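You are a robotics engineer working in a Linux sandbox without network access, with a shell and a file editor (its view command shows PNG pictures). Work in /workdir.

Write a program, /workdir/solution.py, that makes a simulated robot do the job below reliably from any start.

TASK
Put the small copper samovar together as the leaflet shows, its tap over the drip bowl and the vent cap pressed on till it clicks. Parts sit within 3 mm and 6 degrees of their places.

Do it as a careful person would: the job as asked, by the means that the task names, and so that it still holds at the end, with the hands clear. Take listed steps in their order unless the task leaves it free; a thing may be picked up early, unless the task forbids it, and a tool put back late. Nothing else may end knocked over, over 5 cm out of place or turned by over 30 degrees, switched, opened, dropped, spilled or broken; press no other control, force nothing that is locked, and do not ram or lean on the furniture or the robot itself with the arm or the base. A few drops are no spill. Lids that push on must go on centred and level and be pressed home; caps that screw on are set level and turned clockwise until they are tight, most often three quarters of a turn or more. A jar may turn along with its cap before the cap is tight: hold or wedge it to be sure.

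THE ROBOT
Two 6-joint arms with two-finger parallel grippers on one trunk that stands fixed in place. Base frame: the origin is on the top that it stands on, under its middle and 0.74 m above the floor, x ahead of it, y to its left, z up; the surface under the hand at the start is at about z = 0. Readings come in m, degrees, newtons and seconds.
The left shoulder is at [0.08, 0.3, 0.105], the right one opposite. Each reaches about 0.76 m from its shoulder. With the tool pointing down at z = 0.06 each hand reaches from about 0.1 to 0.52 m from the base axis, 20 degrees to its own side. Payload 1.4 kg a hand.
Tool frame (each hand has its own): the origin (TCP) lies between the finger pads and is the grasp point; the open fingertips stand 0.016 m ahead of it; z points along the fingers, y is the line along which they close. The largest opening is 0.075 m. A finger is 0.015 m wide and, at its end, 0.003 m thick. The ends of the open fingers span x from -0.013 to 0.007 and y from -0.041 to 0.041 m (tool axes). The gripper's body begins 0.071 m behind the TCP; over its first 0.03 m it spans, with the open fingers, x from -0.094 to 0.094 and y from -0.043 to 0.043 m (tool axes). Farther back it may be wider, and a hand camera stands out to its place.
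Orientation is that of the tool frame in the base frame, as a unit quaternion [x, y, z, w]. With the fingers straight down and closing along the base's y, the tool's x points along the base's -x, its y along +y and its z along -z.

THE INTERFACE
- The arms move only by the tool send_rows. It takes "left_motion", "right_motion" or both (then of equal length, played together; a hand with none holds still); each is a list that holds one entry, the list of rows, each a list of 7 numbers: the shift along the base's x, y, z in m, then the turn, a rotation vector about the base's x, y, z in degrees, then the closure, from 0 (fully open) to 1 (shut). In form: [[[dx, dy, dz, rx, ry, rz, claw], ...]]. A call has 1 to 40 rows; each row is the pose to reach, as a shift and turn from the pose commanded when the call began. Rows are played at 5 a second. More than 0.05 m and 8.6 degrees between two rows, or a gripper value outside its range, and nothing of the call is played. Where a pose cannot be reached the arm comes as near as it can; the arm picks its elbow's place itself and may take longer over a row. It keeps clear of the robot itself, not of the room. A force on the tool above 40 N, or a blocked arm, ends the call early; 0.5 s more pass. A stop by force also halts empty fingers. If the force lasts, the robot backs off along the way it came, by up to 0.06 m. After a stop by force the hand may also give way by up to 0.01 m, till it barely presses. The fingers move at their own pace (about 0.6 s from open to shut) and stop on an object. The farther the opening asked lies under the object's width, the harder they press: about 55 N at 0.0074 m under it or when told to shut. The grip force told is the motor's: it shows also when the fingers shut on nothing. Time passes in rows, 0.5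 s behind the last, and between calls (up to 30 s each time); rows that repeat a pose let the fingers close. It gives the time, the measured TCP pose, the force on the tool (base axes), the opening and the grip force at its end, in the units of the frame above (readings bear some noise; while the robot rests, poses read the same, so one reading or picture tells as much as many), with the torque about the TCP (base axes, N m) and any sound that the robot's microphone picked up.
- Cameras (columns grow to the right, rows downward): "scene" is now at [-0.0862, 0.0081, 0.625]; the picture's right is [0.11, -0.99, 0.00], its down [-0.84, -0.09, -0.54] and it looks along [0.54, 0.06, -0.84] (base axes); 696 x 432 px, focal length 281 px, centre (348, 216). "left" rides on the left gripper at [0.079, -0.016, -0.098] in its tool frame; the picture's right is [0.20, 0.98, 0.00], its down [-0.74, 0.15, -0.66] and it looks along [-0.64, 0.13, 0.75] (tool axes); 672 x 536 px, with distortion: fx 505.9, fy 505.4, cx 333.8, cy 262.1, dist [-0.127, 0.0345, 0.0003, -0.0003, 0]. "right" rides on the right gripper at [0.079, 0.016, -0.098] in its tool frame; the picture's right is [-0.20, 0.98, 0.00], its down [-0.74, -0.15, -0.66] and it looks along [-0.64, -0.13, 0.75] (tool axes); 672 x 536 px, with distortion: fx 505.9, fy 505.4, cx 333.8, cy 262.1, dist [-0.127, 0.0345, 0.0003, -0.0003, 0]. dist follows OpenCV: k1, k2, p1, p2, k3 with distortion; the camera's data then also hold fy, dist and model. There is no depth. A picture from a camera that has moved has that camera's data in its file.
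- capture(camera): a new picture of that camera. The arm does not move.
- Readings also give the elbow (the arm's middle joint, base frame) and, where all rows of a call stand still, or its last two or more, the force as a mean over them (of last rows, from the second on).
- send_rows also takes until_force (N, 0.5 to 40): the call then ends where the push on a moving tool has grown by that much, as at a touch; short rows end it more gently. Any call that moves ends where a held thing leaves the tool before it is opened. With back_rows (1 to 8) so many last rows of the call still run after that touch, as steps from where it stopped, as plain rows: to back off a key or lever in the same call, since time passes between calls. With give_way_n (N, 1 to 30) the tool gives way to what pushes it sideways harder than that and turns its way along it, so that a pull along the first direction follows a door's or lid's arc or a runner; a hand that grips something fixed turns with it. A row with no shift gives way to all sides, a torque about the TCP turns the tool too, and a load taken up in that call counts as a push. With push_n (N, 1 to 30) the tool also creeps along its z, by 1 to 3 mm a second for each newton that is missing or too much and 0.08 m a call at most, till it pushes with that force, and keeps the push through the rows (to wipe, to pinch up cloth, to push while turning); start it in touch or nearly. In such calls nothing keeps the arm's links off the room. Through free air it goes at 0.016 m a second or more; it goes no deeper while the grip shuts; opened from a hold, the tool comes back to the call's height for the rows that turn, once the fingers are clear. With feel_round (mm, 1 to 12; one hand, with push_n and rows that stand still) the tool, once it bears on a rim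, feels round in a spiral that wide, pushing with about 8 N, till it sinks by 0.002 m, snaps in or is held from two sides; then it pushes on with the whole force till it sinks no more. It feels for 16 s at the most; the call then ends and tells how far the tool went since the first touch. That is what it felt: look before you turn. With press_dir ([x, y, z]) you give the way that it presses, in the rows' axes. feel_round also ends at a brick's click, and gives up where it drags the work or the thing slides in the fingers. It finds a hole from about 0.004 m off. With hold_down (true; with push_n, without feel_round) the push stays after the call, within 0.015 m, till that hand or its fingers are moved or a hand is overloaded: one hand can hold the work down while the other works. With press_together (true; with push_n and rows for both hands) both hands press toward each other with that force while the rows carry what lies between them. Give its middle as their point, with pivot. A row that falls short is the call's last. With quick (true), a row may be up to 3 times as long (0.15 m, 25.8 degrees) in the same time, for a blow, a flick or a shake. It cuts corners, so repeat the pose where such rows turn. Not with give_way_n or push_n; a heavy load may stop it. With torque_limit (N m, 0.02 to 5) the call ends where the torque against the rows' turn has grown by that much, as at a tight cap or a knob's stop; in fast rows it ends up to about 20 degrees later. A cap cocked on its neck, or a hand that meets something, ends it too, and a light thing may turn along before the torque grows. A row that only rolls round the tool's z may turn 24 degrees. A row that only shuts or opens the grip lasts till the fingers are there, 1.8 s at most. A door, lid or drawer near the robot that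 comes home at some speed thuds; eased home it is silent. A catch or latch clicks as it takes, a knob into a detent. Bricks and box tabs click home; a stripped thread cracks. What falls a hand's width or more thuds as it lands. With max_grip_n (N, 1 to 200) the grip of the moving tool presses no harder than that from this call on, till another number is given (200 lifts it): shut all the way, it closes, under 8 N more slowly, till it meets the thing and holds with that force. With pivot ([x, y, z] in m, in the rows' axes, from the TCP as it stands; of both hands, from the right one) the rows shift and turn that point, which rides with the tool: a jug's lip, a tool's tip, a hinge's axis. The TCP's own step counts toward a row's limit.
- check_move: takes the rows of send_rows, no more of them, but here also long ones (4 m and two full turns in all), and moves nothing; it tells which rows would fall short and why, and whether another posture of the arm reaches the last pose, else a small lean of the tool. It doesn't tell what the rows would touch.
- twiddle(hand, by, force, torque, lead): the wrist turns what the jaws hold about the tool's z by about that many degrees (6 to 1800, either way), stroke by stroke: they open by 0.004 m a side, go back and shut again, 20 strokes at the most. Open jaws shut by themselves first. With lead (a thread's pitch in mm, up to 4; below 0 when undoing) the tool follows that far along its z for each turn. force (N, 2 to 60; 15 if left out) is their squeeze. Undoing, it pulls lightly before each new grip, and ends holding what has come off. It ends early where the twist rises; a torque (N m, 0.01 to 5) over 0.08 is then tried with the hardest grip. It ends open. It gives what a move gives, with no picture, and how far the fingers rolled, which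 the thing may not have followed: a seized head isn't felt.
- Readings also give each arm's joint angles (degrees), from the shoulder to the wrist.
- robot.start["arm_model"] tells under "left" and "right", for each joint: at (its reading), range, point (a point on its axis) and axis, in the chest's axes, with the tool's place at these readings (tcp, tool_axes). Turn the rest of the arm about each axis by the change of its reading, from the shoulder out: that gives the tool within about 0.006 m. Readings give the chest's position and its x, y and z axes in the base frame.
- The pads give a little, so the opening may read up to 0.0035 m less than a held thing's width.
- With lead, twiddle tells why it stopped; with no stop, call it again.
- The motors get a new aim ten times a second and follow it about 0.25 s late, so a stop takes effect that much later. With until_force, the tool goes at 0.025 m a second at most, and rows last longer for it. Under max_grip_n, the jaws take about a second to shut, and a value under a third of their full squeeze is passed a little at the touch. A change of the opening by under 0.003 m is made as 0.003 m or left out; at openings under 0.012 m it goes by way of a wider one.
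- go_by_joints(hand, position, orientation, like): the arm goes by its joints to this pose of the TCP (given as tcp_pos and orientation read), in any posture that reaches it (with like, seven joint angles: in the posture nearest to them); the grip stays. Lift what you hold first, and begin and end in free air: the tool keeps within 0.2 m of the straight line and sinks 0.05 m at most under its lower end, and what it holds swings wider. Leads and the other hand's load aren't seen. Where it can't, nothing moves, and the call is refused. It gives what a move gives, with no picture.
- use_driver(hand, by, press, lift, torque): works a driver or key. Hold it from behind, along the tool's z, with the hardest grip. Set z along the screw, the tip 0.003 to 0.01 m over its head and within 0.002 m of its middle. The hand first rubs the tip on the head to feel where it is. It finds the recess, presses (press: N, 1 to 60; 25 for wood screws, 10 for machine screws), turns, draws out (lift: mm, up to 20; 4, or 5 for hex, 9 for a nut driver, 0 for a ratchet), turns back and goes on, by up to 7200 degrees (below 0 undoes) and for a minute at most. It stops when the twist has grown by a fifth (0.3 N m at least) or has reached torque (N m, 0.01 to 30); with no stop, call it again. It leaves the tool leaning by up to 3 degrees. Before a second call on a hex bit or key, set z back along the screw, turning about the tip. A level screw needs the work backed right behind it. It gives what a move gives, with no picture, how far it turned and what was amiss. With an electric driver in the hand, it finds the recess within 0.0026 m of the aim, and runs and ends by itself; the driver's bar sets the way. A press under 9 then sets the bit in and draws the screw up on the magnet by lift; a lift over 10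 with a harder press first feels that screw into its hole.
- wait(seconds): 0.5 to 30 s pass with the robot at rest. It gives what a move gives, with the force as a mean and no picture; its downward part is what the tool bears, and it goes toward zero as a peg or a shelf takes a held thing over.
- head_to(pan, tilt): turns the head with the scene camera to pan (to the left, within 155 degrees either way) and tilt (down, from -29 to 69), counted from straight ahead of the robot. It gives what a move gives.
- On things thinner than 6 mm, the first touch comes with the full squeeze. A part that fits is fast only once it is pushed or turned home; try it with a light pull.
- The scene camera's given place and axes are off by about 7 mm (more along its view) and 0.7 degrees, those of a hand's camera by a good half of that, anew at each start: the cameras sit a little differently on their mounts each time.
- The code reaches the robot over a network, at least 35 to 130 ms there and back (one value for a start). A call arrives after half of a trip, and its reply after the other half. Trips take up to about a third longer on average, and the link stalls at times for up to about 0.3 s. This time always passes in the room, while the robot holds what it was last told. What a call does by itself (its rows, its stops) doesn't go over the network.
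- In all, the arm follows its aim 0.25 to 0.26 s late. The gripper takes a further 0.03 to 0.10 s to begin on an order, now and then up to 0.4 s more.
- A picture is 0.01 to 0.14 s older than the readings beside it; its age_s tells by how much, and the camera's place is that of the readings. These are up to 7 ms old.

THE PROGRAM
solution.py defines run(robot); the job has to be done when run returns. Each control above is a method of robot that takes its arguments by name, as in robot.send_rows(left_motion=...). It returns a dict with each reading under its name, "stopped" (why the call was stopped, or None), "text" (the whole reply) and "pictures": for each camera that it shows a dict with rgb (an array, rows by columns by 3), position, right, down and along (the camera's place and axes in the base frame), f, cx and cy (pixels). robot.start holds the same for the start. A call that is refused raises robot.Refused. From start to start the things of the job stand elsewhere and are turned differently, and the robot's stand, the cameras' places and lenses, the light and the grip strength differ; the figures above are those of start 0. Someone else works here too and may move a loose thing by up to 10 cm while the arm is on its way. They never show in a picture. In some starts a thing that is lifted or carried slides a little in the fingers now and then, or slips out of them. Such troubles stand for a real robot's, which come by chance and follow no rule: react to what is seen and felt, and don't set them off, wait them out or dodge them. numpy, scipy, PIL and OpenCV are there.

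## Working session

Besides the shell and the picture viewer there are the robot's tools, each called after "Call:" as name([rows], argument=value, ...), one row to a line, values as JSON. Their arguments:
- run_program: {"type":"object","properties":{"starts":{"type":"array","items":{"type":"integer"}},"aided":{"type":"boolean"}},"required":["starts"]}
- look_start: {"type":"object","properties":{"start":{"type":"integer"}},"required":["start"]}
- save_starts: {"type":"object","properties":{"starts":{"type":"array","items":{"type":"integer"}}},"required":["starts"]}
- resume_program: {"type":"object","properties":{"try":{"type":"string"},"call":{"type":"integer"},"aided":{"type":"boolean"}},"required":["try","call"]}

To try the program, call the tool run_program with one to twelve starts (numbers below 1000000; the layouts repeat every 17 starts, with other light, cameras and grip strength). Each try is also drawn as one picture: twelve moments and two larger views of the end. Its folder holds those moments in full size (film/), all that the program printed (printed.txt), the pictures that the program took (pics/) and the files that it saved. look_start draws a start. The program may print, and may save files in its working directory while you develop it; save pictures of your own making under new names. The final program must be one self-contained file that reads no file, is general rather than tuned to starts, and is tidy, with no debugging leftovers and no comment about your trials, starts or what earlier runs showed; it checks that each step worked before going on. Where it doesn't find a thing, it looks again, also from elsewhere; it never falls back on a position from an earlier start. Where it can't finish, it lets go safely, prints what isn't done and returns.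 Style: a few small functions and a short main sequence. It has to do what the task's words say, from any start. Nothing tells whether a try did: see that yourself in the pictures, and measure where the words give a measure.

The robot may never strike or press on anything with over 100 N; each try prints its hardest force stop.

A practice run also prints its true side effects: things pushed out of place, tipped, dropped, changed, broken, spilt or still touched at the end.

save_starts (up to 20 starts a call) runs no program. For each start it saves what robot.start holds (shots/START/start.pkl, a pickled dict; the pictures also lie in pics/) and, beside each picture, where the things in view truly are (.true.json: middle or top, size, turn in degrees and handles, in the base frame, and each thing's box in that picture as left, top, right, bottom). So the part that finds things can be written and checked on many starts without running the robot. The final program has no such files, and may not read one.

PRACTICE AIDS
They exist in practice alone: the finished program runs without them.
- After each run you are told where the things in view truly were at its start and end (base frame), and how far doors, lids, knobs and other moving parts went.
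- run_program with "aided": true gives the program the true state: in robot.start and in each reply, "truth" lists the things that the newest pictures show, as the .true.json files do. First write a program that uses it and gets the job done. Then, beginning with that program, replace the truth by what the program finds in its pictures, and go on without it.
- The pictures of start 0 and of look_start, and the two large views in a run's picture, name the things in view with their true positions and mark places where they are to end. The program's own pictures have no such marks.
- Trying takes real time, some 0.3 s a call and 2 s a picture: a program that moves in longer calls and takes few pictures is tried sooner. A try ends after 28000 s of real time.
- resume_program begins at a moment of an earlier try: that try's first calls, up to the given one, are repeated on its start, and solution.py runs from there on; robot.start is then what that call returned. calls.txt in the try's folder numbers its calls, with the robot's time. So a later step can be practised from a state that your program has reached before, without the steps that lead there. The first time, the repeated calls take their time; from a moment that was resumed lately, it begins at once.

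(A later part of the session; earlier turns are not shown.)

```bash
cd /workdir && cat src/3_vision.py src/4_arm.py
```

```text
# ---------------------------------------------------------------- fitting models to pictures

# The share of an outline that meets edges, the log odds for that, the pose, what the edges tell of it, the turn taken.
Fit = namedtuple('Fit', 'score merit T told turn')


class View:
    """A picture with its lens and its edges."""
    COUNT, SHARP, WORTH = 60, .7, 2

    def __init__(self, picture):
        self.rgb = np.asarray(picture['rgb'], np.float32)
        self.size = np.array(self.rgb.shape[1::-1])
        self.f = np.array([picture['f'], picture.get('fy', picture['f'])])
        self.centre = np.array([picture['cx'], picture['cy']])
        self.dist = np.array(picture.get('dist', np.zeros(5)), float)
        axes = np.c_[picture['right'], picture['down'], picture['along']]
        self.T = pose(picture['position'], Rotation.from_matrix(axes).as_matrix())
        smooth = cv2.GaussianBlur(16 * np.sqrt(self.rgb + 10), (0, 0), .8)
        self.gx, self.gy = cv2.Sobel(smooth, -1, 1, 0, scale=.125), cv2.Sobel(smooth, -1, 0, 1, scale=.125)
        self.bearings = np.array([self.evidence(a) for a in np.arange(8) * np.pi / 8])

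    def evidence(self, angle):
        """A half-size map of the edges that face this way, less what clutter alone would give."""
        c, s = np.float32([np.cos(angle), np.sin(angle)])
        across, along = norm(c * self.gx + s * self.gy, axis=-1), norm(c * self.gy - s * self.gx, axis=-1)
        edges = cv2.pyrDown(cv2.dilate(self.sureness(across, along), np.ones((3, 3))))
        return edges - .6 * cv2.blur(edges, (15, 15))

    @staticmethod
    def sureness(across, along):
        clean = np.maximum(across - 2 * along, 0) ** 2
        return clean / (clean + 9)

    def project(self, points):
        x, y = (points[:, :2] / np.maximum(points[:, 2:], .01)).T
        k1, k2, p1, p2, k3 = self.dist
        r2 = np.minimum(x * x + y * y, 1.5)
        g = 1 + r2 * (k1 + r2 * (k2 + r2 * k3)) + 2 * (p1 * y + p2 * x)
        return np.c_[x * g + p2 * r2, y * g + p1 * r2] * self.f + self.centre

    def shows(self, points):
        px = self.project(points)
        return ((px > 3) & (px < self.size - 4)).all(1) & (points[:, 2] > .02)

    def outline(self, solids, T, screens=(), gap=4):
        """The visible lines of solids at T (camera frame), as points and directions about gap pixels apart."""
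        eye = inv(T)[:3, 3]
        points, ways = (np.vstack(x) for x in zip(*(s.edges(eye, gap * norm(eye) / self.f[0]) for s in solids)))
        keep = self.shows(apply(T, points))
        for others, at in [(solids, T), *screens]:
            back = inv(at)
            keep[keep] = ~hidden(others, back[:3, 3], apply(back @ T, points[keep]))
        return points[keep], ways[keep]

    def trace(self, T, points, ways):
        """The pixels of outline points, and the normals there."""
        px = self.project(apply(T, points))
        tangent = unit(self.project(apply(T, points + 1e-4 * ways)) - px)
        return px, tangent[:, ::-1] * [1, -1]

    def rates(self, T, points, normals):
        """How many pixels the points move along their normals for a twist of the solid."""
        seen = apply(T, points)
        g = normals * self.f / seen[:, 2:]
        g = np.c_[g, -(g * seen[:, :2]).sum(1) / seen[:, 2]] @ T[:3, :3]
        return np.c_[g, np.cross(points, g)]

    def snap(self, px, normals, sigma):
        """The way along each normal to the likeliest edge, and a weight for it."""
        steps = np.arange(-int(2.5 * sigma + 2), int(2.5 * sigma + 2) + 1)
        at = np.float32(px[:, None] + steps[:, None] * normals[:, None])
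        gx, gy = (cv2.remap(g, at[..., 0], at[..., 1], cv2.INTER_LINEAR) for g in (self.gx, self.gy))
        nx, ny = normals.T[..., None, None]
        across, along = norm(gx * nx + gy * ny, axis=-1), norm(gy * nx - gx * ny, axis=-1)
        a, b, c = across[:, :-2], across[:, 1:-1], across[:, 2:]
        way = steps[1:-1] + np.clip(.5 * (a - c) / np.minimum(a - 2 * b + c, -1e-6), -1, 1)
        weight = ((b >= a) & (b > c)) * self.sureness(b, along[:, 1:-1]) * np.exp(-.5 * (way / sigma) ** 2)
        best = np.arange(len(px)), weight.argmax(1)
        return way[best], weight[best]

    def slide(self, px, normals, reach):
        """How well an outline meets the edges for each shift within reach pixels, and those shifts."""
        r = int(reach / 2) + 1
        maps = np.pad(self.bearings, ((0, 0), (r, r), (r, r)))
        facing = np.round(np.arctan2(normals[:, 1], normals[:, 0]) * 8 / np.pi).astype(int) % 8
        total = sum(maps[k, v:v + 2 * r + 1, u:u + 2 * r + 1] for (u, v), k in zip(np.int32(px / 2 + .5), facing))
        return total / (len(px) + 10), 2 * np.stack(np.meshgrid(*[np.arange(-r, r + 1)] * 2), -1)

    def refine(self, solids, T, guess, stiffness, screens):
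        """Pulls the outline onto the edges, against a spring toward the guess. Near points count as one."""
        for i, sigma in enumerate((3, 3, 2, 2, 1.3, 1.3, 1, 1)):
            if i % 3 == 0:
                points, ways = self.outline(solids, T, screens)
            if len(points) < 15:
                return Fit(0., -np.inf, T, 0 * stiffness, None)
            px, normals = self.trace(T, points, ways)
            way, weight = self.snap(px, normals, sigma)
            J, count = self.rates(T, points, normals), 1 / (1 / len(points) + 1 / self.COUNT)
            pull = J.T * weight * count / len(points) / (self.SHARP * sigma) ** 2
            T = T @ nudge(np.linalg.solve(pull @ J + stiffness, pull @ way - stiffness @ twist(inv(guess) @ T)))
        score, miss = weight.sum() / (len(weight) + 5), twist(inv(guess) @ T)
        return Fit(score, self.WORTH * count * (score - .3) - miss @ stiffness @ miss / 2, T, pull @ J, None)

    def hunches(self, solids, middle, guess, cov, screens):
        """Rough poses at which the outline meets edges, each with a score."""
        seen = apply(guess, middle)[0]
        ray, far = unit(seen) @ guess[:3, :3], norm(seen)
        J = np.r_[self.rates(guess, np.array([middle, middle]), np.eye(2)), [np.r_[ray, np.cross(middle, ray)]]]
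        S = J @ cov @ J.T
        gain, layers = cov @ J.T @ inv(S), int(50 * S[2, 2] ** .5 / far + .5)
        rarity = inv(S + np.diag([2, 2, (.02 * far) ** 2]))
        for depth in np.arange(-layers, layers + 1) * .04 * far:
            T = guess @ nudge(gain @ [0, 0, depth])
            points, ways = self.outline(solids, T, screens, 6)
            if len(points) >= 10:
                score, moves = self.slide(*self.trace(T, points, ways), 3.5 * max(S[0, 0], S[1, 1]) ** .5 + 2)
                moves = np.dstack([moves, np.full(score.shape, depth)])
                score = score - .004 * (moves @ rarity * moves).sum(-1)
                peaks = score >= cv2.dilate(score, np.ones((5, 5)))
                for k in np.argsort(-score[peaks])[:3]:
                    yield score[peaks][k], guess @ nudge(gain @ moves[peaks][k])

    def facing(self, solids, T, screens):
        """The turn about its axis at which the smaller solids on a body meet edges best, and by what margin."""
        turns, scores = turn(Z, np.arange(90) * 4 * DEG), []
        for other in T @ turns:
            points, ways = self.outline(solids[1:], other, [*screens, (solids[:1], T)], 3)
            scores.append((self.snap(*self.trace(other, points, ways), 2)[1] - .35).sum() if len(points) else 0)
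        best = np.argmax(scores)
        return turns[best], scores[best] - np.roll(scores, -best)[6:-5].max()

    def locate(self, solids, middle, guess, cov, screens=(), turns=np.eye(4)[None], tries=4):
        """The best fit near the guess, or near the guess after one of the turns; with the turn that it took."""
        found = []
        for other in turns:
            back = adjoint(inv(other))
            start, doubt = guess @ other, back @ cov @ back.T
            found += [(score, T, start, inv(doubt), other)
                      for score, T in self.hunches(solids, middle, start, doubt, screens)]
        found = [(1, guess, guess, inv(cov), np.eye(4))] + sorted(found, key=lambda f: -f[0])[:tries]
        return max([self.refine(solids, *f[1:4], screens)._replace(turn=f[4]) for f in found], key=lambda f: f.merit)


# ---------------------------------------------------------------- the robot

LOW, HIGH = np.array([[-148, -88, 28, -88, -75, -118], [148, 118, 175, 88, 75, 118]]) * DEG
FINGER = [(12.7, -6, 5.9, .1, 2.8), (-14.3, -26.9, 6, .1, 7.5), (-49, -57.4, 7, 5.7, 21.2), (-71, -75, 8, 2, 24)]
TRUNK = [Lathe([(0, 0), (55, 0), (55, 20), (35, 70), (0, 70)]), *tube(30, (0, 0, 0), (-150, 0, 600))]
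PEDESTAL = [Lathe([(0, 0), (55, 0), (55, 150), (0, 150)]), box((-40, 40), (-105, 105), (0, 12))]


def finger_solids(gap):
    """Both fingers in the tool frame; FINGER lists cross sections as z, x from and to, y from and to."""
    return [Block([(x, side * (y + gap / MM / 2), z) for z, *span in sections for x in span[:2] for y in span[2:]])
            for side in (1, -1) for sections in (FINGER[:2], FINGER[1:])]


def hand_balls(gap, side):
    """Centres and radii of balls that fill the fingers, and with some margin the gripper and its camera."""
    balls = [(x, y, -91, 26, 0) for x in (-76, -40, -4) for y in (-42, 0, 42)]
    balls += [(-44, 0, -125, 45, 0), (-44, 0, -166, 45, 0), (25, 0, -115, 24, 0), (55, 8 * side, -108, 24, 0),
              (82, 16 * side, -103, 27, 0)]
    for z in (14, 9, 3, -4, -13, -24, -38, -54):
        x0, x1, y0, y1 = (np.interp(-z, [-s[0] for s in FINGER], [s[k] for s in FINGER]) for k in range(1, 5))
        r = (y1 - y0) / 2
        balls += [(x, way * (y0 + r), z, r, way) for x in np.linspace(x0 + r, x1 - r, 4) for way in (1, -1)]
    balls = np.array(balls)
    return balls[:, :3] * MM + np.multiply.outer(gap, balls[:, 4:] * [0, .5, 0]), balls[:, 3] * MM


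def rates(function, error):
    """How the pose that the function gives twists with each entry of the error."""
    return twist(inv(function(error)) @ function(error + 1e-6 * np.eye(len(error)))).T / 1e-6


class Head:
    """The scene camera, and how far it lies from its given place."""

    def __init__(self, robot):
        self.robot, self.error, self.doubt = robot, np.zeros(6), spread(np.r_[5, 5, 9], .6)

    def picture(self):
        self.view = View(self.robot.capture(camera='scene')['pictures']['scene'])

    def camera(self, error):
        return self.view.T @ nudge(error)


class Arm:
    """An arm with its gripper and camera.

    Its error holds the joints' zero offsets and twists of the tool (a drift that changes with the posture), of the
    camera's mount and of the arm's stand.
    """
    DRIFT = spread(.5, .12)

    def __init__(self, robot, name):
        self.robot, self.name, self.side = robot, name, -1 if name == 'left' else 1
        self.base = shift(*robot.start['arm_model'][name]['point'][0][:2])
        self.error = np.zeros(24)
        self.doubt = block_diag(np.diag(np.r_[1.2, .8, .8, 3.5, 1.5, 2] * DEG) ** 2, self.DRIFT,
                                spread(np.r_[4, 4, 5], .3), spread(np.r_[8, 4, 4], np.r_[.4, .8, .4]))
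        self.note(robot.start)
        self.aim, self.gap, self.load, self.span, self.way_out = self.reading, WIDEST, None, 0, None
        self.mount = inv(self.reading) @ View(robot.start['pictures'][name]).T
        self.q_seen = self.q

    def note(self, reply):
        self.reply, self.opening = reply, reply[self.name + '_opening']
        self.reading = pose(reply[self.name + '_tcp_pos'],
                            Rotation.from_quat(reply[self.name + '_orientation']).as_matrix())
        self.q = self.solve(self.reading)

    def frames(self, q):
        """The poses of the upper arm, the forearm, the wrist and the tool."""
        upper = self.base @ turn(Z, q[..., 0]) @ shift(.02, 0, .105) @ turn(Y, q[..., 1])
        fore = upper @ shift(z=.264) @ turn(Y, q[..., 2])
        wrist = fore @ shift(-.06, 0, .245) @ turn(Y, q[..., 3])
        return upper, fore, wrist, wrist @ shift(z=.074) @ turn(X, q[..., 4]) @ turn(Z, q[..., 5]) @ shift(.044, 0, .1663)

    def solve(self, T):
        """The joint angles for a tool pose; where it is too far off, the elbow comes out below its range."""
        W = inv(self.base) @ T @ shift(-.044, 0, -.1663)
        yaw = np.arctan2(W[..., 1, 3], W[..., 0, 3])
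        W = turn(Z, -yaw) @ W
        lean = np.arctan2(W[..., 0, 2], W[..., 2, 2]) % (2 * np.pi)
        r, z = W[..., 0, 3] - .02 - .074 * np.sin(lean), W[..., 2, 3] - .105 - .074 * np.cos(lean)
        upper, fore = .264, np.hypot(.06, .245)
        bend = np.arccos(np.clip((r * r + z * z - upper ** 2 - fore ** 2) / (2 * upper * fore), -1, 1))
        shoulder = np.arctan2(r, z) - np.arctan2(fore * np.sin(bend), upper + fore * np.cos(bend))
        elbow = bend + np.arctan2(.06, .245)
        return np.stack([yaw, shoulder, elbow, lean - shoulder - elbow, -np.arcsin(np.clip(W[..., 1, 2], -1, 1)),
                         np.arctan2(W[..., 1, 0], W[..., 1, 1])], -1)

    def tool(self, error=None, q=None):
        """Where the tool truly is."""
        error, q = self.error if error is None else error, self.q if q is None else q
        stand = self.base @ nudge(error[..., 18:]) @ inv(self.base)
        return stand @ self.frames(q + error[..., :6])[3] @ nudge(error[..., 6:12])

    where = tool

    def joints(self, T):
        """The joint readings at which the tool truly is at T."""
        stand = self.base @ nudge(self.error[18:]) @ inv(self.base)
        return self.solve(inv(stand) @ T @ inv(nudge(self.error[6:12]))) - self.error[:6]

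    def camera(self, error):
        return self.tool(error) @ self.mount @ nudge(error[..., 12:18])

    def picture(self):
        self.view = View(self.robot.capture(camera=self.name)['pictures'][self.name])
        self.q = self.solve(pose(self.reading[:3, 3], (self.view.T @ inv(self.mount))[:3, :3]))

    def balls(self, q, gap):
        """Centres and radii of balls round the hand and the links, and the hand's distance from the upper arm."""
        upper, fore, wrist, _ = self.frames(q + self.error[:6])
        centres, radii = hand_balls(gap, self.side)
        centres = apply(self.tool(q=q), centres)
        local = apply(inv(upper), centres)
        local[..., 2] -= np.clip(local[..., 2], 0, .264)
        links = [apply(fore, np.array([[0, 0, 0], [-.04, 0, .06], [-.06, 0, .12], [-.06, 0, .18], [-.06, 0, .245]])),
                 apply(wrist, np.array([[.04, 0, .074]])), apply(upper, np.array([[0, 0, .15], [0, 0, .21]]))]
        return (np.concatenate([centres, *links], -2), np.r_[radii, [.05] * 8],
                (norm(local, axis=-1) - radii).min(-1) - .05)

    def play(self, poses, rest=1, **options):
        """Sends the tool through poses as the readings count them."""
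        claw = float(np.clip(1 - self.gap / WIDEST, 0, 1))
        poses = [*poses, *[poses[-1]] * rest]
        for first in range(0, len(poses), 20):
            part = np.array(poses[first:first + 20])
            rows = np.c_[part[:, :3, 3] - self.aim[:3, 3], twist(part @ inv(self.aim))[:, 3:] / DEG, [claw] * len(part)]
            self.note(self.robot.send_rows(**{self.name + '_motion': [rows.tolist()]}, **options))
            self.aim = part[-1]
            if self.reply['stopped']:
                self.aim = self.reading
                raise Trouble(self.reply['stopped'])
            if 'out of reach' in self.reply['text'] and norm((self.aim - self.reading)[:3, 3]) > .02:
                self.aim = self.reading
                raise Trouble(f'the {self.name} arm fell short')

    def swing(self, *postures):
        """Goes straight in the joints from one posture to the next."""
        if norm((self.aim - self.reading)[:3, 3]) > 9 * MM:
            self.aim = self.reading
        poses, last = [], self.solve(self.aim)
        for q in postures:
            way = self.frames(np.linspace(last, q, 50))[3]
            steps = twist(inv(way[:-1]) @ way[1:])
            rows = int(49 * max(norm(steps[:, :3], axis=1).max() / .04, norm(steps[:, 3:], axis=1).max() / .13)) + 1
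            poses += [*self.frames(np.linspace(last, q, rows + 1)[1:])[3], way[-1]]
            last = q
        self.play(poses, rest=2)

    def steer(self, T, step=.02, **options):
        """Takes the tool straight to where it truly is at T, allowing for how far it now lags its aim."""
        want = self.frames(self.joints(T))[3]
        way = np.r_[want[:3, 3] - self.reading[:3, 3], twist(want @ inv(self.frames(self.q)[3]))[3:]]
        rows = int(max(norm(way[:3]) / step, norm(way[3:]) / .1)) + 1
        moves = nudge(np.linspace(0 * way, way, rows + 1)[1:])
        self.play(pose(self.aim[:3, 3] + moves[:, :3, 3], moves[:, :3, :3] @ self.aim[:3, :3]), **options)

    def move(self, way, **options):
        self.steer(pose(way) @ self.tool(), **options)

    def withdraw(self):
        """Leaves a tight place in a straight line."""
        T, self.way_out = self.way_out, None
        if T is not None:
            self.steer(T, step=.015)

    def holds(self):
        return abs(self.opening + 1.5 * MM - self.span) < 3.5 * MM

    def grip(self, gap, **options):
        self.gap = gap
        self.play([self.aim], rest=2, **options)
```

```bash
cd /workdir && cat src/5_belief.py src/6_plan.py
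```

```text
# ---------------------------------------------------------------- knowing where things are

class Belief:
    """A Kalman filter over the cameras' errors and the parts' poses."""
    FOUND = .4

    def __init__(self, eyes, parts):
        self.eyes, self.parts = eyes, parts
        self.cov = block_diag(*[member.doubt for member in eyes + parts])
        first = 0
        for member in eyes + parts:
            member.slot = slice(first, first + len(member.doubt))
            first = member.slot.stop

    def select(self, member):
        return np.eye(len(self.cov))[member.slot]

    def sway(self, thing):
        """How the pose of a tool or a part twists with the state."""
        if isinstance(thing, Arm):
            return rates(thing.tool, thing.error) @ self.select(thing)
        return self.select(thing) + (adjoint(inv(thing.T)) @ self.sway(thing.base) if thing.base else 0)

    def loosen(self, part, cov):
        self.cov[part.slot, part.slot] += cov

    def forget(self, part, T, cov, base=None):
        part.T, part.base, self.cov[part.slot], self.cov[:, part.slot] = T, base, 0, 0
        self.loosen(part, cov)

    def restate(self, part, T, H):
        F = np.eye(len(self.cov))
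        F[part.slot] = H
        part.T, self.cov = T, F @ self.cov @ F.T

    def rebase(self, part, base):
        T = inv(base.where()) @ part.where() if base else part.where()
        self.restate(part, T, self.sway(part) - (adjoint(inv(T)) @ self.sway(base) if base else 0))
        part.base = base

    def correct(self, H, before, after, miss):
        """Takes in that H times the state, with covariance before, came out at miss with covariance after."""
        gain = self.cov @ H.T @ inv(before)
        self.cov -= gain @ (before - after) @ gain.T
        self.cov = (self.cov + self.cov.T) / 2
        step = gain @ miss
        for eye in self.eyes:
            eye.error += step[eye.slot]
        for part in self.parts:
            if part.T is not None:
                part.T = part.T @ nudge(step[part.slot])

    def assume(self, H, miss, noise):
        """Takes in a constraint unless what has been seen speaks against it."""
        S = H @ self.cov @ H.T + noise
        if miss @ inv(S) @ miss > 25:
            return False
        self.correct(H, S, 0 * S, miss)
        return True

    def stand(self, part, at, mm):
        """The part stands upright at that point of its base, give or take mm along x, y and z."""
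        miss = twist(inv(part.T) @ pose(at, upright(part.T)[:3, :3]))
        return self.assume(self.select(part)[:5], miss[:5], spread(np.array(mm), .25)[:5, :5])

    def wander(self, arm):
        """The drift is lost, little by little, as the posture changes."""
        kept = np.exp(-norm(arm.q - arm.q_seen) / (40 * DEG))
        drift = slice(arm.slot.start + 6, arm.slot.start + 12)
        arm.q_seen = arm.q
        arm.error[6:12] *= kept
        self.cov[drift] *= kept
        self.cov[:, drift] *= kept
        self.cov[drift, drift] += (1 - kept ** 2) * arm.DRIFT

    def expect(self, eye, part):
        """The part's pose in the camera's frame, how that twists with the state, and its covariance."""
        guess = inv(eye.camera(eye.error)) @ part.where()
        H = self.sway(part) - adjoint(inv(guess)) @ rates(eye.camera, eye.error) @ self.select(eye)
        depth = np.r_[apply(guess, part.middle)[0] @ guess[:3, :3], 0, 0, 0] * .1 * MM / part.radius
        about = adjoint(pose(part.middle))
        blur = np.outer(depth, depth) + about @ spread(.12, .15 * MM / part.radius / DEG) @ about.T
        return guess, H, H @ self.cov @ H.T + blur

    def screens(self, eye, part):
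        """What may hide the part from that camera."""
        back = inv(eye.camera(eye.error))
        screens = []
        if isinstance(eye, Arm):
            screens.append((finger_solids(eye.opening) + [box((-95, 28), (-90, 90), (-72, -90))], back @ eye.tool()))
        ray = apply(back @ part.where(), part.middle)[0]
        for other in self.parts:
            if other is not part and other.T is not None:
                at = back @ other.where()
                middle = apply(at, other.middle)[0]
                nearest = ray * np.clip(middle @ ray / (ray @ ray), 0, 1)
                if norm(middle - nearest) < 1.3 * (other.radius + part.radius):
                    screens.append((other.solids, at))
        return screens

    def see(self, eye, part, strays=(), turns=np.eye(4)[None]):
        """Fits the part to the eye's last picture.

        Only if it fits clearly better that way, it is taken to have turned by one of the turns, and the strays
        (pairs of a part and a covariance) to have moved.
        """
        def stray():
            return sum(H[:, other.slot] @ cov @ H[:, other.slot].T for other, cov in strays)

        screens, (guess, H, S) = self.screens(eye, part), self.expect(eye, part)
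        fit = eye.view.locate(part.solids, part.middle, guess, S, screens, tries=2)
        if strays:
            far = eye.view.locate(part.solids, part.middle, guess, S + stray(), screens, turns)
            if far.score > max(fit.score + .03, self.FOUND) and far.merit > fit.merit + 6:
                fit = far
                self.restate(part, part.T @ fit.turn, adjoint(inv(fit.turn)) @ self.select(part))
                for other, cov in strays:
                    self.loosen(other, cov)
                guess, H, S = self.expect(eye, part)
        if fit.score > self.FOUND:
            self.correct(H, S, inv(fit.told + inv(S)), twist(inv(guess) @ fit.T))
        return fit.score > self.FOUND

    def see_fingers(self, arm):
        """The fingers show where the camera sits on the hand."""
        at = shift(z=-20 * MM)
        solids = [Block(apply(inv(at), block.corners) / MM) for block in finger_solids(arm.opening)]
        guess = inv(arm.mount @ nudge(arm.error[12:18])) @ at
        H = -adjoint(inv(guess)) @ self.select(arm)[12:18]
        S = H @ self.cov @ H.T + spread(.25, .3)
        fit = arm.view.locate(solids, np.zeros(3), guess, S, tries=8)
        if fit.score > self.FOUND:
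            self.correct(H, S, inv(fit.told + inv(S)), twist(inv(guess) @ fit.T))


# ---------------------------------------------------------------- choosing grips and ways

BACK = 65 * MM
REGRIP = 6.


class Planner:
    """Rates postures against everything that stands about."""

    def __init__(self, arms, parts):
        self.arms, self.parts, self.tray = arms, parts, None
        self.furniture = furniture()
        self.fixed = np.vstack([cloud(TRUNK, 8 * MM)] + [apply(arm.base, cloud(PEDESTAL, 8 * MM)) for arm in arms])

    def floor(self, p):
        """The height of the tray or the table there."""
        return TRAY_FLOOR * (abs(apply(inv(self.tray), p[:3])[0, :2]) < (.16, .305)).all()

    def obstacles(self, without=None, mover=None, later=False):
        """All that stands about; if later, also the parts that will have been put on before the one left out."""
        points = [self.fixed, apply(self.tray, self.furniture)]
        points += [apply(p.where(), p.cloud) for p in self.parts if p.T is not None and p is not without and not p.held]
        if later:
            points += [apply(p.home(), p.cloud) for p in self.parts[:self.parts.index(without)] if not p.seated]
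        for arm in self.arms:
            if mover and arm is not mover:
                centres, radii, _ = arm.balls(arm.q, arm.opening)
                points += [centres + np.outer(radii, way) for way in unit(np.array([*np.ndindex(3, 3, 3)]) - 1.)]
                points += [apply(arm.load.where(), arm.load.cloud)] if arm.load not in (None, without) else []
        return cKDTree(np.vstack(points), balanced_tree=False)

    @staticmethod
    def room(arm, q, gap, tree, load=None):
        """How far the arm, and what it carries, keeps from everything in these postures, up to 30 mm."""
        centres, radii, room = arm.balls(q, gap)
        if load:
            centres = np.concatenate([centres, apply(arm.tool(q=q) @ load.T, load.sparse)], -2)
            radii = np.r_[radii, np.zeros(len(load.sparse))]
        for group in (radii < .015, radii >= .015):
            near = tree.query(centres[..., group, :], eps=.1, distance_upper_bound=.03 + radii[group].max())[0]
            room = np.minimum(room, (np.minimum(near, centres[..., group, 2]) - radii[group]).min(-1))
        return np.minimum(room, .03)

    def rate(self, arm, stations, gap, tree):
        """The cost of passing through each row of tool poses; infinite where one is out of reach or blocked."""
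        q = arm.joints(stations)
        slack = np.minimum(q - LOW, HIGH - q).min((-1, -2))
        cost, reached = np.full(slack.shape, np.inf), (slack > 2 * DEG) & (np.ptp(q[..., 5], axis=-1) < 1)
        if reached.any():
            q = q[reached]
            room = self.room(arm, q, np.broadcast_to(gap, cost.shape)[reached, None], tree)
            sight = apply(stations[reached, 0], np.linspace((0, 0, 10 * MM), arm.mount[:3, 3], 20)[3:14])
            blind = tree.query(sight, distance_upper_bound=6 * MM)[0].min(-1) < 1
            price = (4 * MM / np.maximum(room, 1e-4)).mean(-1) + 5 * DEG / slack[reached] + 3 * blind
            price += q[:, 0, 4] ** 2 + .2 * q[:, 0, 5] ** 2
            cost[reached] = np.where(room.min(-1) > 1.2 * MM, price, np.inf)
        return cost

    @staticmethod
    def rise(part, T):
        """How far the part goes straight up from T before it may travel."""
        near_home = norm((T - part.home())[:2, 3]) < 15 * MM
        return max(part.entry + 20 * MM if near_home else 0, 60 * MM - T[2, 3], 25 * MM)

    def rate_grips(self, arm, tools, rise, gap, tree):
        """The cost of coming along the fingers to these tool poses and lifting from there, or the reverse."""
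        tools = tools[..., None, :, :]
        stations = [tools @ shift(z=-BACK * np.array([0, .25, .6, 1])), shift(z=rise * np.array([.4, 1])) @ tools]
        return self.rate(arm, np.concatenate(stations, -3), gap, tree)

    def rate_pose(self, part, T, tree):
        """The cost of each hand and grip for the part at T."""
        return np.array([self.rate_grips(arm, T @ part.grips, self.rise(part, T), part.gaps, tree) for arm in self.arms])

    @staticmethod
    def own_fit(part):
        """What each grip costs for the part's own shape."""
        centres, radii = hand_balls(part.gaps[:, None], 0)
        way = part.grips[..., None, :, :] @ shift(z=-BACK * np.array([0, .15, .3, .6]))
        room = (cKDTree(part.cloud).query(apply(way, centres), distance_upper_bound=.05)[0] - radii).min((-1, -2))
        cost = 2 * MM / np.clip(room, 2 * MM, 1) + part.awkward[:, None] + 2 * (part.widths > part.widths[6])
        return np.where((room > .3 * MM) & (part.widths > 0), cost, np.inf)

    def spots(self, part, tree):
        """Free places to put the part down, spread over the middle of the table, and which turns of it fit there."""
        def room(T, points):
            points = apply(T, np.r_[points, points + [0, 0, .035]])
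            return np.minimum(tree.query(points, eps=.1, distance_upper_bound=.04)[0].min(-1), .04)

        grid = np.array([shift(x, y, self.floor(np.r_[x, y, 0]))
                         for x in np.arange(.16, .51, .02) for y in np.arange(-.44, .45, .02)])
        free = room(grid, cloud(part.solids[:1], 12 * MM)) - .02 * norm(grid[:, :2, 3] - (.3, 0), axis=1)
        spots = []
        for T in grid[np.argsort(-free)][:(free > 8 * MM).sum()]:
            if len(spots) < 20 and all(norm(T[:2, 3] - other[:2, 3]) > .07 for other in spots):
                spots.append(T)
        spots = np.reshape(spots, (-1, 1, 4, 4)) @ TURNS
        return spots, room(spots, part.sparse) > 12 * MM

    def straight_home(self, part, tree):
        """What it costs to take the part home with each hand and grip."""
        cost = self.rate_pose(part, part.home(), tree)
        return np.tile(cost.reshape(2, len(part.grips), part.folds, -1).min(2), part.folds) + self.own_fit(part)

    def by_spots(self, part, tree):
        """What it costs to get the part home by way of spots: for each hand and grip, and from each of the spots."""
        fit, value, (spots, free) = self.own_fit(part), self.straight_home(part, tree), self.spots(part, tree)
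        at = np.array([self.rate_pose(part, T, tree) for T in spots[:, 0]])
        at = np.stack([np.roll(at, -k, -1) for k in range(len(HEADINGS))], 1)
        at[~free] = np.inf
        for _ in range(2):
            rest = (at + value).min((2, 3, 4)) + REGRIP
            roundabout = (at + rest[..., None, None, None]).min((0, 1)) + fit
            value = np.minimum(value, roundabout)
        return roundabout, spots, np.where(free, np.minimum(rest, 1e3), np.inf)

    def shut_in(self, part):
        """Whether the part will be much harder to take once those before it have been put on."""
        now, later = ((self.rate_pose(part, part.T, self.obstacles(part, later=later)) + self.own_fit(part)).min()
                      for later in (False, True))
        return later > now + 2

    def choose_grip(self, part, keep=None):
        """The hand and the grip (indices) with which to take the part; keep is favoured."""
        now, later = self.rate_pose(part, part.T, self.obstacles(part)), self.obstacles(part, later=True)
        if keep:
            now[keep] -= 1
        total = now + (self.straight_home(part, later) if self.is_due(part) else np.inf)
        if total.min() > REGRIP + 3:
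            total = np.minimum(total, now + self.by_spots(part, later)[0])
        if np.isinf(total.min()):
            raise Trouble(f'no grip reaches the {part.name}')
        return np.unravel_index(total.argmin(), total.shape)

    def is_due(self, part):
        return all(other.seated for other in self.parts[:self.parts.index(part)])

    def choose_place(self, part):
        """Where to take the held part: home, as a turn from its seat, or else to a spot."""
        arm, tree, home = part.base, self.obstacles(part, later=True), part.home()
        gap = min(arm.span + 10 * MM, WIDEST)
        cost = self.rate_grips(arm, home @ part.turns @ inv(part.T), self.rise(part, home), gap, tree)
        if self.is_due(part) and np.isfinite(cost.min()):
            return part.turns[cost.argmin()], None
        _, spots, rest = self.by_spots(part, tree)
        cost = self.rate_grips(arm, spots @ inv(part.T), 55 * MM, gap, tree) + rest
        if np.isinf(cost.min()):
            raise Trouble(f'there is no place to put the {part.name} down')
        return None, spots[np.unravel_index(cost.argmin(), cost.shape)]

    def route(self, arm, goal):
        """Postures that lead the arm to the goal posture through free air."""
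        tree, rng = self.obstacles(mover=arm), np.random.default_rng(0)
        gap, ends = max(arm.gap, arm.opening), np.array([arm.q, goal])
        tight = self.room(arm, ends, gap, tree, arm.load)

        def free(q):
            along = norm(arm.tool(q=q)[:, None, :3, 3] - arm.tool(q=ends)[:, :3, 3], axis=-1)
            need = np.minimum((np.minimum(.7 * tight, tight - MM) + .2 * along).min(1), 25 * MM)
            return self.room(arm, q, gap, tree, arm.load) > need

        raised = np.vstack([np.linspace(*ends, 3) + np.array([0, -1, .3, 0, 0, 0]) * k * DEG for k in (6, 14, 28)])
        for count in (0, 30, 120):
            extra = ends[0] + rng.random((count, 1)) * (ends[1] - ends[0])
            extra = np.r_[raised, extra + rng.normal(0, (.3, .4, .4, .4, .15, .2), (count, 6))]
            extra = np.clip(extra, LOW + .05, HIGH - .05)
            nodes = np.r_[ends, extra[free(extra)]]
            length = norm((nodes[:, None] - nodes) * (2, 2, 1.5, 1, 1, .7), axis=-1) + .1
            for _ in range(count + 30):
                total, before = dijkstra(length, indices=1, return_predecessors=True)
                if np.isinf(total[0]):
                    break
                path = [0]
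                while path[-1] != 1:
                    path.append(before[path[-1]])
                blocked = [(a, b) for a, b in zip(path, path[1:])
                           if not free(np.linspace(nodes[a], nodes[b], int(length[a, b] / .04) + 2)).all()]
                if not blocked:
                    return nodes[path[1:]]
                for a, b in blocked:
                    length[a, b] = length[b, a] = np.inf
        raise Trouble(f'the {arm.name} arm finds no free way')
```

```bash
cd /workdir && cat src/7_eyes.py src/8_job.py src/9_main.py dev/aided.py dev/tail.py dev/data.py dev/col.py
```

```text
# ---------------------------------------------------------------- moving about and looking

class Watch:
    """Moves the arms through free air and keeps track of the parts."""

    def __init__(self, robot):
        self.robot, self.head, self.arms = robot, Head(robot), [Arm(robot, 'left'), Arm(robot, 'right')]
        self.parts = samovar()
        self.foot = self.parts[0]
        self.belief, self.planner = Belief([self.head, *self.arms], self.parts), Planner(self.arms, self.parts)

    @staticmethod
    def parking(arm):
        return np.array([-80 * arm.side, 8, 70, 75, 0, 0]) * DEG

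    def go(self, arm, q):
        arm.withdraw()
        if abs(arm.q - q).max() > 3 * DEG:
            arm.swing(*self.planner.route(arm, q))

    def park(self, but=None):
        for arm in self.arms:
            if arm is not but and not arm.load:
                self.go(arm, self.parking(arm))

    def travel(self, arm, q):
        self.park(but=arm)
        self.go(arm, q)

    def make_out(self, eye, part):
        """Finds how a part lies of which only the place is roughly known."""
        (guess, _, S), screens = self.belief.expect(eye, part), self.belief.screens(eye, part)
        if part.folds > 1:
            fit = eye.view.locate(part.solids, part.middle, guess, S, screens, part.rests, tries=12)
            other, margin = shift(), np.inf
        else:
            fit = eye.view.locate(part.solids[:1], part.middle, guess, S, screens, tries=6)
            other, margin = eye.view.facing(part.solids, fit.T, screens) if fit.score > .45 else (None, 0)
        part.sure, part.flat = fit.score > .45 and margin > 4, False
        if part.sure:
            self.belief.forget(part, eye.camera(eye.error) @ fit.T @ other, part.stray(5, 5, 5, 4))
        return part.sure

    def see(self, eye, part, keen):
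        """Fits a part to the last picture; if keen, also where it may have slid, been pushed or tipped."""
        if part.held:
            pads = inv(part.T) @ shift(z=8 * MM)
            slide = adjoint(pads) @ spread(np.r_[3, .3, 3], np.r_[1, 4, 1]) @ adjoint(pads).T + part.stray(0, 3, 0, 0)
            turns = pads @ turn(Y, np.array([0, 7, -7, 15, -15, 25, -25]) * DEG) @ inv(pads)
            return self.belief.see(eye, part, [(part, slide)], turns)
        if not part.sure and not self.make_out(eye, part):
            return False
        if not part.flat:
            seen = self.belief.see(eye, part, [(part, part.stray(4, 6, 4, 5))] * keen, part.leans)
        elif part.seated:
            strays = [(self.foot, self.foot.stray(3, 2, 0, 0)), (part, part.stray(0, 3, 0, 0))]
            seen = self.belief.see(eye, part, strays * keen)
        else:
            seen = self.belief.see(eye, part, [(part, part.stray(6, 8, 0, 0))] * keen)
        if seen and not part.flat and not part.base and tilt_of(part.T) < 4 * DEG:
            part.flat = self.belief.stand(part, np.r_[part.T[:2, 3], self.planner.floor(part.T[:, 3])], (50, 50, .3))
        return seen

    @staticmethod
    def in_view(arm, part):
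        points = apply(inv(arm.camera(arm.error)) @ part.where(), part.sparse)
        return (arm.view.shows(points) & (points[:, 2] < .45)).mean()

    def look(self, arm, *keen):
        """Takes a picture and fits the parts that it shows, the best known first. Gives those that were found."""
        arm.picture()
        self.belief.wander(arm)
        shown = [part for part in self.parts if part.T is not None
                 and (part in keen or part is arm.load or self.in_view(arm, part) > (.5 if part.sure else .9))]
        shown.sort(key=lambda part: np.trace(self.belief.expect(arm, part)[2][:3, :3]) / part.radius)
        return [part for part in shown if self.see(arm, part, part in keen)]

    def viewpoints(self, arm, part, count):
        """Postures from which the hand's camera sees the part: a near one, then others as unlike as can be."""
        target, tree = apply(part.where(), part.middle)[0], self.planner.obstacles(mover=arm)
        swing, pitch, roll, far = np.random.default_rng(0).uniform((-1, 0, -1.4, .19), (1, .8, 1.4, .28), (600, 4)).T
        way, far = target - arm.base[:3, 3], far + .6 * part.radius
        R = turn(Z, np.arctan2(way[1], way[0]) + swing) @ turn(Y, np.pi - pitch) @ turn(Z, roll)
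        tools = pose(target) @ R @ inv(arm.mount @ shift(0, -.17 * far, far) @ pose(R=arm.mount[:3, :3].T))
        ray = unit((tools @ arm.mount)[:, None, :3, 3] - target)
        clear = tree.query(target + ray * np.linspace(part.radius + .02, .18, 14)[:, None], distance_upper_bound=.007)
        q = arm.joints(tools)
        q = q[(np.minimum(q - LOW, HIGH - q).min(1) > 6 * DEG) & (tools[:, 2, 3] > .1) & np.isinf(clear[0]).all(1)]
        q = q[self.planner.room(arm, q, WIDEST + .04, tree) >= .03]
        chosen = list(norm(q - arm.q, axis=1).argsort()[:1])
        while len(chosen) < min(count, len(q)):
            chosen.append(norm(q[:, None] - q[chosen], axis=-1).min(1).argmax())
        return q[chosen]

    def inspect(self, part, *also):
        """Looks at the part with a free hand, from one side after another until it is seen."""
        free = [arm for arm in self.arms if not arm.load]
        for arm in sorted(free, key=lambda arm: norm((arm.tool() - part.where())[:3, 3])):
            self.park(but=arm)
            for q in self.viewpoints(arm, part, 2):
                self.go(arm, q)
                if part in self.look(arm, part, *also):
                    return True
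        return False

    def find(self, part):
        """Takes one likely place after another from the scene camera, until a hand's camera sees the part there."""
        for _ in range(5):
            if part.T is None:
                self.search()
            if part.T is not None and self.inspect(part):
                return
            if part.T is not None:
                part.decoys.append(part.where()[:3, 3])
                self.lose(part)
        part.decoys.clear()
        raise Trouble(f'the {part.name} is nowhere to be seen')

    def lose(self, part):
        self.belief.forget(part, None, part.doubt)
        part.sure = part.flat = False

    def get_ready(self):
        """Finds the parts; looks at the foot from several sides show how each arm lies off its readings."""
        for arm in self.arms:
            arm.swing(np.array([0, -18, 92, 76, 0, 0]) * DEG, self.parking(arm))
            arm.picture()
            self.belief.see_fingers(arm)
        self.search()
        for arm in self.arms:
            for q in self.viewpoints(arm, self.foot, 5):
                self.travel(arm, q)
                self.look(arm, self.foot)
        for part in self.parts:
            if not part.sure:
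                self.find(part)


# ---------------------------------------------------------------- taking and putting

def apart(A, B):
    """How far two poses are apart, with a radian counted as 0.1 m."""
    return norm(twist(inv(A) @ B) * np.r_[1, 1, 1, .1, .1, .1])


class Job(Watch):
    def approach(self, part):
        """Brings a hand before the part, looking again until the part is where the grip was planned for."""
        choice = self.planner.choose_grip(part)
        for _ in range(4):
            arm, grip, planned = self.arms[choice[0]], part.grips[choice[1:]], part.where()
            arm.withdraw()
            arm.gap, arm.span = part.gaps[choice[2]], part.widths[choice[2]]
            self.travel(arm, arm.joints(planned @ grip @ shift(z=-BACK)))
            if part not in self.look(arm, part):
                self.find(part)
            before, choice = choice, self.planner.choose_grip(part, keep=choice)
            if choice == before and apart(arm.tool(), part.where() @ grip @ shift(z=-BACK)) < .02:
                return arm, grip
        raise Trouble(f'the {part.name} does not stay where it was seen')

    def pick(self, part):
        arm, grip = self.approach(part)
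        arm.way_out, planned = arm.tool(), part.where()
        arm.steer(part.where() @ grip @ shift(z=-28 * MM))
        if part not in self.look(arm, part) or apart(planned, part.where()) > .012:
            raise Trouble(f'the {part.name} is not where it was')
        arm.steer(part.where() @ grip @ shift(z=-8 * MM), step=.01)
        for _ in range(3):
            miss = (part.where() @ grip - arm.tool())[:3, 3]
            if norm(miss) > .9 * MM:
                arm.move(miss, step=.01)
        arm.grip(0)
        if not arm.holds():
            raise Trouble(f'the fingers missed the {part.name}')
        arm.way_out = shift(z=self.planner.rise(part, part.where())) @ arm.tool()
        self.take(arm, part)
        arm.withdraw()
        self.check_held(part)

    def take(self, arm, part):
        """The pads draw the part's axis to their middle."""
        self.belief.rebase(part, arm)
        arm.load, part.flat = part, False
        pads = adjoint(inv(part.T) @ shift(z=8 * MM))
        self.belief.loosen(part, pads @ spread(np.r_[.7, 2, .7], np.r_[2, 1.5, 1]) @ pads.T + part.stray(0, 2, 0, 0))
        z = apply(inv(part.T), np.array([0, 0, 8 * MM]))[0, 2]
        points = np.array([[0, 0, z], [0, 0, z + .02]] + [[0, .02, z]] * int(arm.span < .01))
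        across = part.T[1, :3] + 0 * points
        self.belief.assume(np.c_[across, np.cross(points, across)] @ self.belief.select(part),
                           -apply(part.T, points)[:, 1], np.eye(len(points)) * (.2 * MM) ** 2)

    def check_held(self, part, *also):
        """Looks how the part lies in the fingers. What that hand can't see, the other one looks at."""
        arm = part.base
        if not {part, *also} <= set(self.look(arm, part, *also)):
            seen = self.inspect(part, *also)
            self.park()
            if not seen:
                raise Trouble(f'the {part.name} does not show in the fingers')

    def line_up(self, part, goal, entry, *under):
        """Brings the held part down to just over the place that goal gives."""
        arm, held = part.base, part.T
        self.look(arm, part, *under)
        if apart(held, part.T) > .008:
            raise Trouble(f'the {part.name} has slid in the fingers')
        arm.way_out = arm.tool()
        arm.steer(shift(z=entry + 13 * MM) @ goal() @ inv(part.T), step=.01)
        self.check_held(part, *under)
        arm.steer(shift(z=entry + 7 * MM) @ goal() @ inv(part.T), step=.01)
        for _ in range(5):
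            miss = (shift(z=entry + 3 * MM) @ goal() - part.where())[:3, 3]
            if norm(miss[:2]) < .5 * MM and miss[2] > -2 * MM:
                break
            arm.move(miss * [1, 1, miss[2] < 0], step=.01)

    def lower(self, part, goal):
        """Lets the part straight down to the goal, or till it bears on something. Gives how far it is left above."""
        arm, blocked = part.base, 0
        while blocked < 4 * MM and (miss := (goal - part.where())[:3, 3])[2] < -.3 * MM:
            step = np.clip(-miss[2], 2 * MM, 5 * MM)
            arm.move(np.r_[.6 * miss[:2], -step], step=.003)
            blocked = max(0, blocked + step + miss[2] - (goal - part.where())[2, 3])
        return (part.where() - goal)[2, 3]

    def press(self, part):
        """Pushes the held part down, a little toward the foot's middle and with the hand kept over it, till it snaps."""
        arm, aims = part.base, []
        start, inward = arm.tool(), unit((self.foot.T - part.where())[:3, 3] * [1, 1, 0])
        while len(aims) < 24 and arm.reply[arm.name + '_contact_force'][2] < 35 and not arm.reply.get('heard'):
            depth = start[2, 3] - arm.tool()[2, 3] + 3 * MM
            arm.steer(pose(inward * min(depth, 10 * MM) * .2 - [0, 0, depth]) @ start)
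            aims.append(arm.aim)
        snapped = arm.reply.get('heard') in ('snap', 'click')
        arm.play(aims[::-1] or [arm.aim])
        return snapped

    def let_go(self, arm, home):
        """Opens the fingers and draws them back. A part let go at home is seated, until a picture tells otherwise."""
        part, arm.load = arm.load, None
        self.belief.rebase(part, part.parent if home else None)
        if home:
            self.belief.forget(part, pose(part.seat) @ turn(Z, yaw_of(part.T)), part.stray(.6, 2, .3, .3), part.parent)
            self.belief.loosen(self.foot, self.foot.stray(.5, .2, 0, 0))
        else:
            self.belief.loosen(part, part.stray(1.5, 2, 2, 2))
        arm.way_out = arm.tool() @ shift(z=-BACK)
        arm.grip(min(arm.span + 10 * MM, WIDEST))
        arm.withdraw()

    @staticmethod
    def misfit(part):
        """How far the part is off its place, as a share of what may pass."""
        miss = min((twist(inv(part.home() @ other) @ part.where()) for other in part.turns), key=lambda m: abs(m[5]))
        return max(norm(miss[:3]) / (2.5 * MM), norm(miss[3:5]) / (3 * DEG),
                   abs(miss[5]) / (4 * DEG) * (part.folds < len(HEADINGS)))

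    def verify(self, arm, part):
        """Looks whether the part sits on its place; if not, it counts as loose again."""
        seen = part in self.look(arm, part)
        if not seen or self.in_view(arm, part) < .8 or self.misfit(part) > .7:
            seen = self.inspect(part)
        part.flat = seen and self.misfit(part) < 1
        if not part.flat:
            self.belief.rebase(part, None)
            raise Trouble(f'the {part.name} does not sit on its place')

    def put(self, part):
        """Takes the held part home, or if this grip can't, to a spot from which another can."""
        arm, (turned, spot) = part.base, self.planner.choose_place(part)
        home = spot is None
        goal = (lambda: part.home() @ turned) if home else (lambda: spot)
        self.travel(arm, arm.joints(shift(z=self.planner.rise(part, goal())) @ goal() @ inv(part.T)))
        self.line_up(part, goal, part.entry * home, *[part.parent] * home)
        snaps = home and part.snap
        if self.lower(part, shift(z=snaps) @ goal()) > 3.5 * MM and home:
            raise Trouble(f'the {part.name} met something on the way in')
        snapped = snaps and self.press(part)
        self.let_go(arm, home and (snapped or not snaps))
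        if part.seated:
            self.verify(arm, part)
        elif part not in self.look(arm, part):
            self.find(part)

    def recover(self):
        """Gets the hands out of tight places after a mishap."""
        for arm in self.arms:
            if arm.load and not arm.holds():
                self.lose(arm.load)
                arm.load = None
            if not arm.load and arm.gap == 0:
                arm.grip(min(arm.span + 13 * MM, WIDEST))
            arm.withdraw()

    def move(self, part, until):
        """Picks and puts the part until the condition holds, trying again after mishaps."""
        for _ in range(10):
            try:
                self.recover()
                if part.T is None:
                    self.find(part)
                if not part.held and until():
                    return
                if not part.held:
                    self.pick(part)
                self.put(part)
            except Trouble as trouble:
                print(f'Trying again: {trouble}.')
        raise Trouble(f'the {part.name} could not be put in its place')


def run(robot):
    job = Job(robot)
    try:
        job.get_ready()
        for part in job.parts[1:]:
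            if part.name == 'tank':
                for other in job.parts[4:]:
                    job.move(other, until=lambda: not job.planner.shut_in(other))
            job.move(part, until=lambda: part.seated)
    except Trouble as trouble:
        print(f'Stopped: {trouble}.')
    job.park()
RNG = np.random.default_rng(1)
def search(self):
    self.park()
    self.robot.head_to(pan=0, tilt=58)
    self.head.picture()
    self.planner.tray = pose(np.r_[TRUTH['green tray']['centre'][:2], 0])
    for part in self.parts:
        if part.T is None and part.name in TRUTH:
            T = true_pose(TRUTH[part.name])
            T[2, 3] = self.planner.floor(T[:, 3]); T[:2, 3] += RNG.normal(0, .003, 2)
            self.belief.forget(part, T if part.name in ('foot', 'tank') else pose(T[:3, 3]), part.stray(6, 3, 2, 3))
            if part is self.foot: self.belief.forget(part, T, part.stray(6, 2)); part.sure = part.flat = True
Watch.search = search


# ================= development only
import pickle, time, traceback
LOG = []
NAMES = dict(zip(['samovar foot', 'iron grate', 'brass drip bowl', 'copper samovar tank', 'brass tap key', 'copper samovar lid', 'brass vent cap', 'brass crown', 'small white teapot', 'steel tea infuser', 'small teapot lid'],
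                 ['foot', 'grate', 'drip bowl', 'tank', 'tap key', 'lid', 'vent cap', 'crown', 'teapot', 'infuser', 'teapot lid']))
TRUTH = {}
CALLS = [0]
def true_pose(t):
    T = turn(Z, (t['yaw'] + 90) * DEG)
    T[:3, 3] = np.array(t['centre']) - T[:3, 0] * {'samovar foot': -.040, 'copper samovar tank': -.0255}.get(t['name'], 0)
    T[2, 3] = t['foot_top_z'][0]
    return T
class Spy:
    def __init__(s, robot):
        s.robot, s.start, s.Refused = robot, robot.start, robot.Refused
        s.keep('start', {}, robot.start)
    def keep(s, name, kw, r):
        for t in r.get('truth') or []: TRUTH[NAMES.get(t['name'], t['name'])] = t
        slim = {k: v for k, v in r.items() if k != 'pictures'}
        slim['pictures'] = {c: {k: (v if k != 'rgb' else cv2.imencode('.png', np.asarray(v))[1]) for k, v in p.items()} for c, p in (r.get('pictures') or {}).items()}
        LOG.append(('call', CALLS[0], name, kw, slim))
    def __getattr__(s, name):
        def call(**kw):
            r = getattr(s.robot, name)(**kw); CALLS[0] += 1
            s.keep(name, kw, r); return r
        return call
def note(tag, **kw): LOG.append(('note', CALLS[0], tag, kw))
def fmt(v, n=1): return '[' + ' '.join('%.*f' % (n, x) for x in np.ravel(v)) + ']'
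_locate, _see, _facing = View.locate, Belief.see, View.facing
FITS = []
def locate(self, *a, **k):
    r = _locate(self, *a, **k); FITS.append((r, a[2], a[3])); return r
View.locate = locate
def facing(self, *a):
    r = _facing(self, *a); note('facing', margin=round(float(r[1]), 1), yaw=round(float(yaw_of(r[0]) / DEG))); return r
View.facing = facing
def note_see(self, eye, part, ok, fit, **kw):
    screens = [(n, T) for s, T in self.screens(eye, part) for n in [([p.name for p in self.parts if p.solids is s] + ['hand'])[0]]]
    note('see', eye=getattr(eye, 'name', 'scene'), part=part.name, ok=ok, fit=tuple(fit), guess=FITS[0][1], S=FITS[0][2], held=part.held, seated=part.seated, where=part.where(), T=part.T,
         camera=eye.camera(eye.error), q=getattr(eye, 'q', None), error=eye.error.copy(), opening=getattr(eye, 'opening', 0), screens=screens, truth=TRUTH.get(part.name),
         mount=getattr(eye, 'mount', None), scores=[(f[0].score, f[0].merit) for f in FITS], **kw)
def see(self, eye, part, *a, **k):
    del FITS[:]; ok = _see(self, eye, part, *a, **k); f, far = FITS[0][0], FITS[-1][0]
    moved = far.score > max(f.score + .03, self.FOUND) and far.merit > f.merit + 6
    note_see(self, eye, part, ok, far if moved else f, moved='MOVED' if moved else '')
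    return ok
Belief.see = see
_make_out = Watch.make_out
def make_out(self, eye, part):
    del FITS[:]; ok = _make_out(self, eye, part); note_see(self.belief, eye, part, ok, FITS[0][0], moved='MAKEOUT'); return ok
Watch.make_out = make_out
def trace(cls, name):
    old = getattr(cls, name)
    def new(self, *a, **k):
        note('>' + name, part=getattr(a[0], 'name', None) if a else None, held=a[0].load.name if a and getattr(a[0], 'load', None) else None, args=[x for x in a[1:] if isinstance(x, (bool, np.bool_))])
        r = old(self, *a, **k)
        note('<' + name, poses={p.name: p.where() for p in self.parts if p.T is not None}, result=r if isinstance(r, (bool, float, np.bool_)) else None)
        return r
    setattr(cls, name, new)
for n in ('pick', 'put', 'line_up', 'lower', 'let_go', 'take', 'verify', 'press', 'inspect', 'find', 'lose'): trace(Job, n)
_print = print
def print(*a):
    note('print', text=' '.join(map(str, a))); _print(CALLS[0], ' '.join(map(str, a))[:110])
_play = Arm.play
def play(self, poses, *a, **k):
    try: _play(self, poses, *a, **k)
    finally: note('play', arm=self.name, aim=self.aim, reading=self.reading, tool=self.tool(), load=self.load and self.load.where(), force=self.reply[self.name + '_contact_force'], opening=self.opening)
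Arm.play = play
_run = run
def run(robot):
    t0 = time.process_time()
    try: _run(Spy(robot))
    except Exception: traceback.print_exc(file=__import__('sys').stdout)
    print('calls', CALLS[0], 'cpu %.0f' % (time.process_time() - t0), 'clock', [e[4]['clock'] for e in LOG if e[0] == 'call' and 'clock' in e[4]][-1])
    pickle.dump(LOG, open('log.pkl', 'wb'))
from lg import *
import json
def scenes(shots=True):
    """name, start dict, scene picture, truth, parked"""
    for run in sorted(glob.glob('/workdir/runs/01[0-9]*')+glob.glob('/workdir/runs/0[2-9][0-9]*')):
        if '011' in run or not glob.glob(run+'/**/log.pkl',recursive=True): continue
        L=load(run); st=dict(L[0][4]); st['pictures']={c:unpack(p) for c,p in st['pictures'].items()}
        for e in L:
            if e[0]=='call' and e[2]=='capture' and e[3]['camera']=='scene':
                if e[4].get('truth'): yield run.split('/')[-1],st,unpack(e[4]['pictures']['scene']),{NAMES.get(t['name'],t['name']):t for t in e[4]['truth']},True
                break
    for d in sorted(glob.glob('/workdir/shots/*'),key=lambda d:int(d.split('/')[-1])) if shots else []:
        st=pickle.load(open(d+'/start.pkl','rb'))
        yield d.split('/')[-1],st,st['pictures']['scene'],{NAMES.get(t['name'],t['name']):t for t in json.load(open(d+'/pics/000_scene.true.json'))['things']},False
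from data import *
rows={n:[] for n in PARTS}; F={n:[] for n in list(PARTS)+['tray','table']}
for name,st,pic,T,parked in scenes():
    v=View(pic); g=np.array([(x,y,0) for x in np.arange(.05,.55,.01) for y in np.arange(-.45,.45,.01)])
    px=np.int32(np.clip(v.project(apply(inv(v.T),g)),0,v.size-1)); c=v.rgb[px[:,1],px[:,0]]
    table=np.median(c[c.sum(1)>np.percentile(c.sum(1),70)],0)
    r,gr,b=np.log((v.rgb+8)/(table+8)).transpose(2,0,1); f=np.dstack([(r+gr+b)/3,r-b,gr-(r+b)/2])
    t=T.get('green tray',T['foot'])['centre']; on=(abs(g[:,:2]-t[:2])<(.14,.28)).all(1); F['tray'].append(np.median(f[px[on,1],px[on,0]],0)); F['table'].append(table)
    for n in PARTS:
        if n in T:
            l,tp,rr,bt=T[n]['box']; w,h=rr-l,bt-tp; F[n].append(np.median(f[tp+h//4:bt-h//4+1,l+w//4:rr-w//4+1].reshape(-1,3),0))
            s=max(w,h)+8; rows[n].append(cv2.resize(cv2.getRectSubPix(v.rgb,(s,s),((l+rr)/2,(tp+bt)/2)),(70,70),interpolation=cv2.INTER_CUBIC))
for n,a in F.items(): print(n,len(a),'p5',fmt(np.percentile(a,5,0),2),'med',fmt(np.median(a,0),2),'p95',fmt(np.percentile(a,95,0),2))
cv2.imwrite('/tmp/m.png',np.vstack([np.hstack(r[-20:]) for r in rows.values()])[...,::-1])
```

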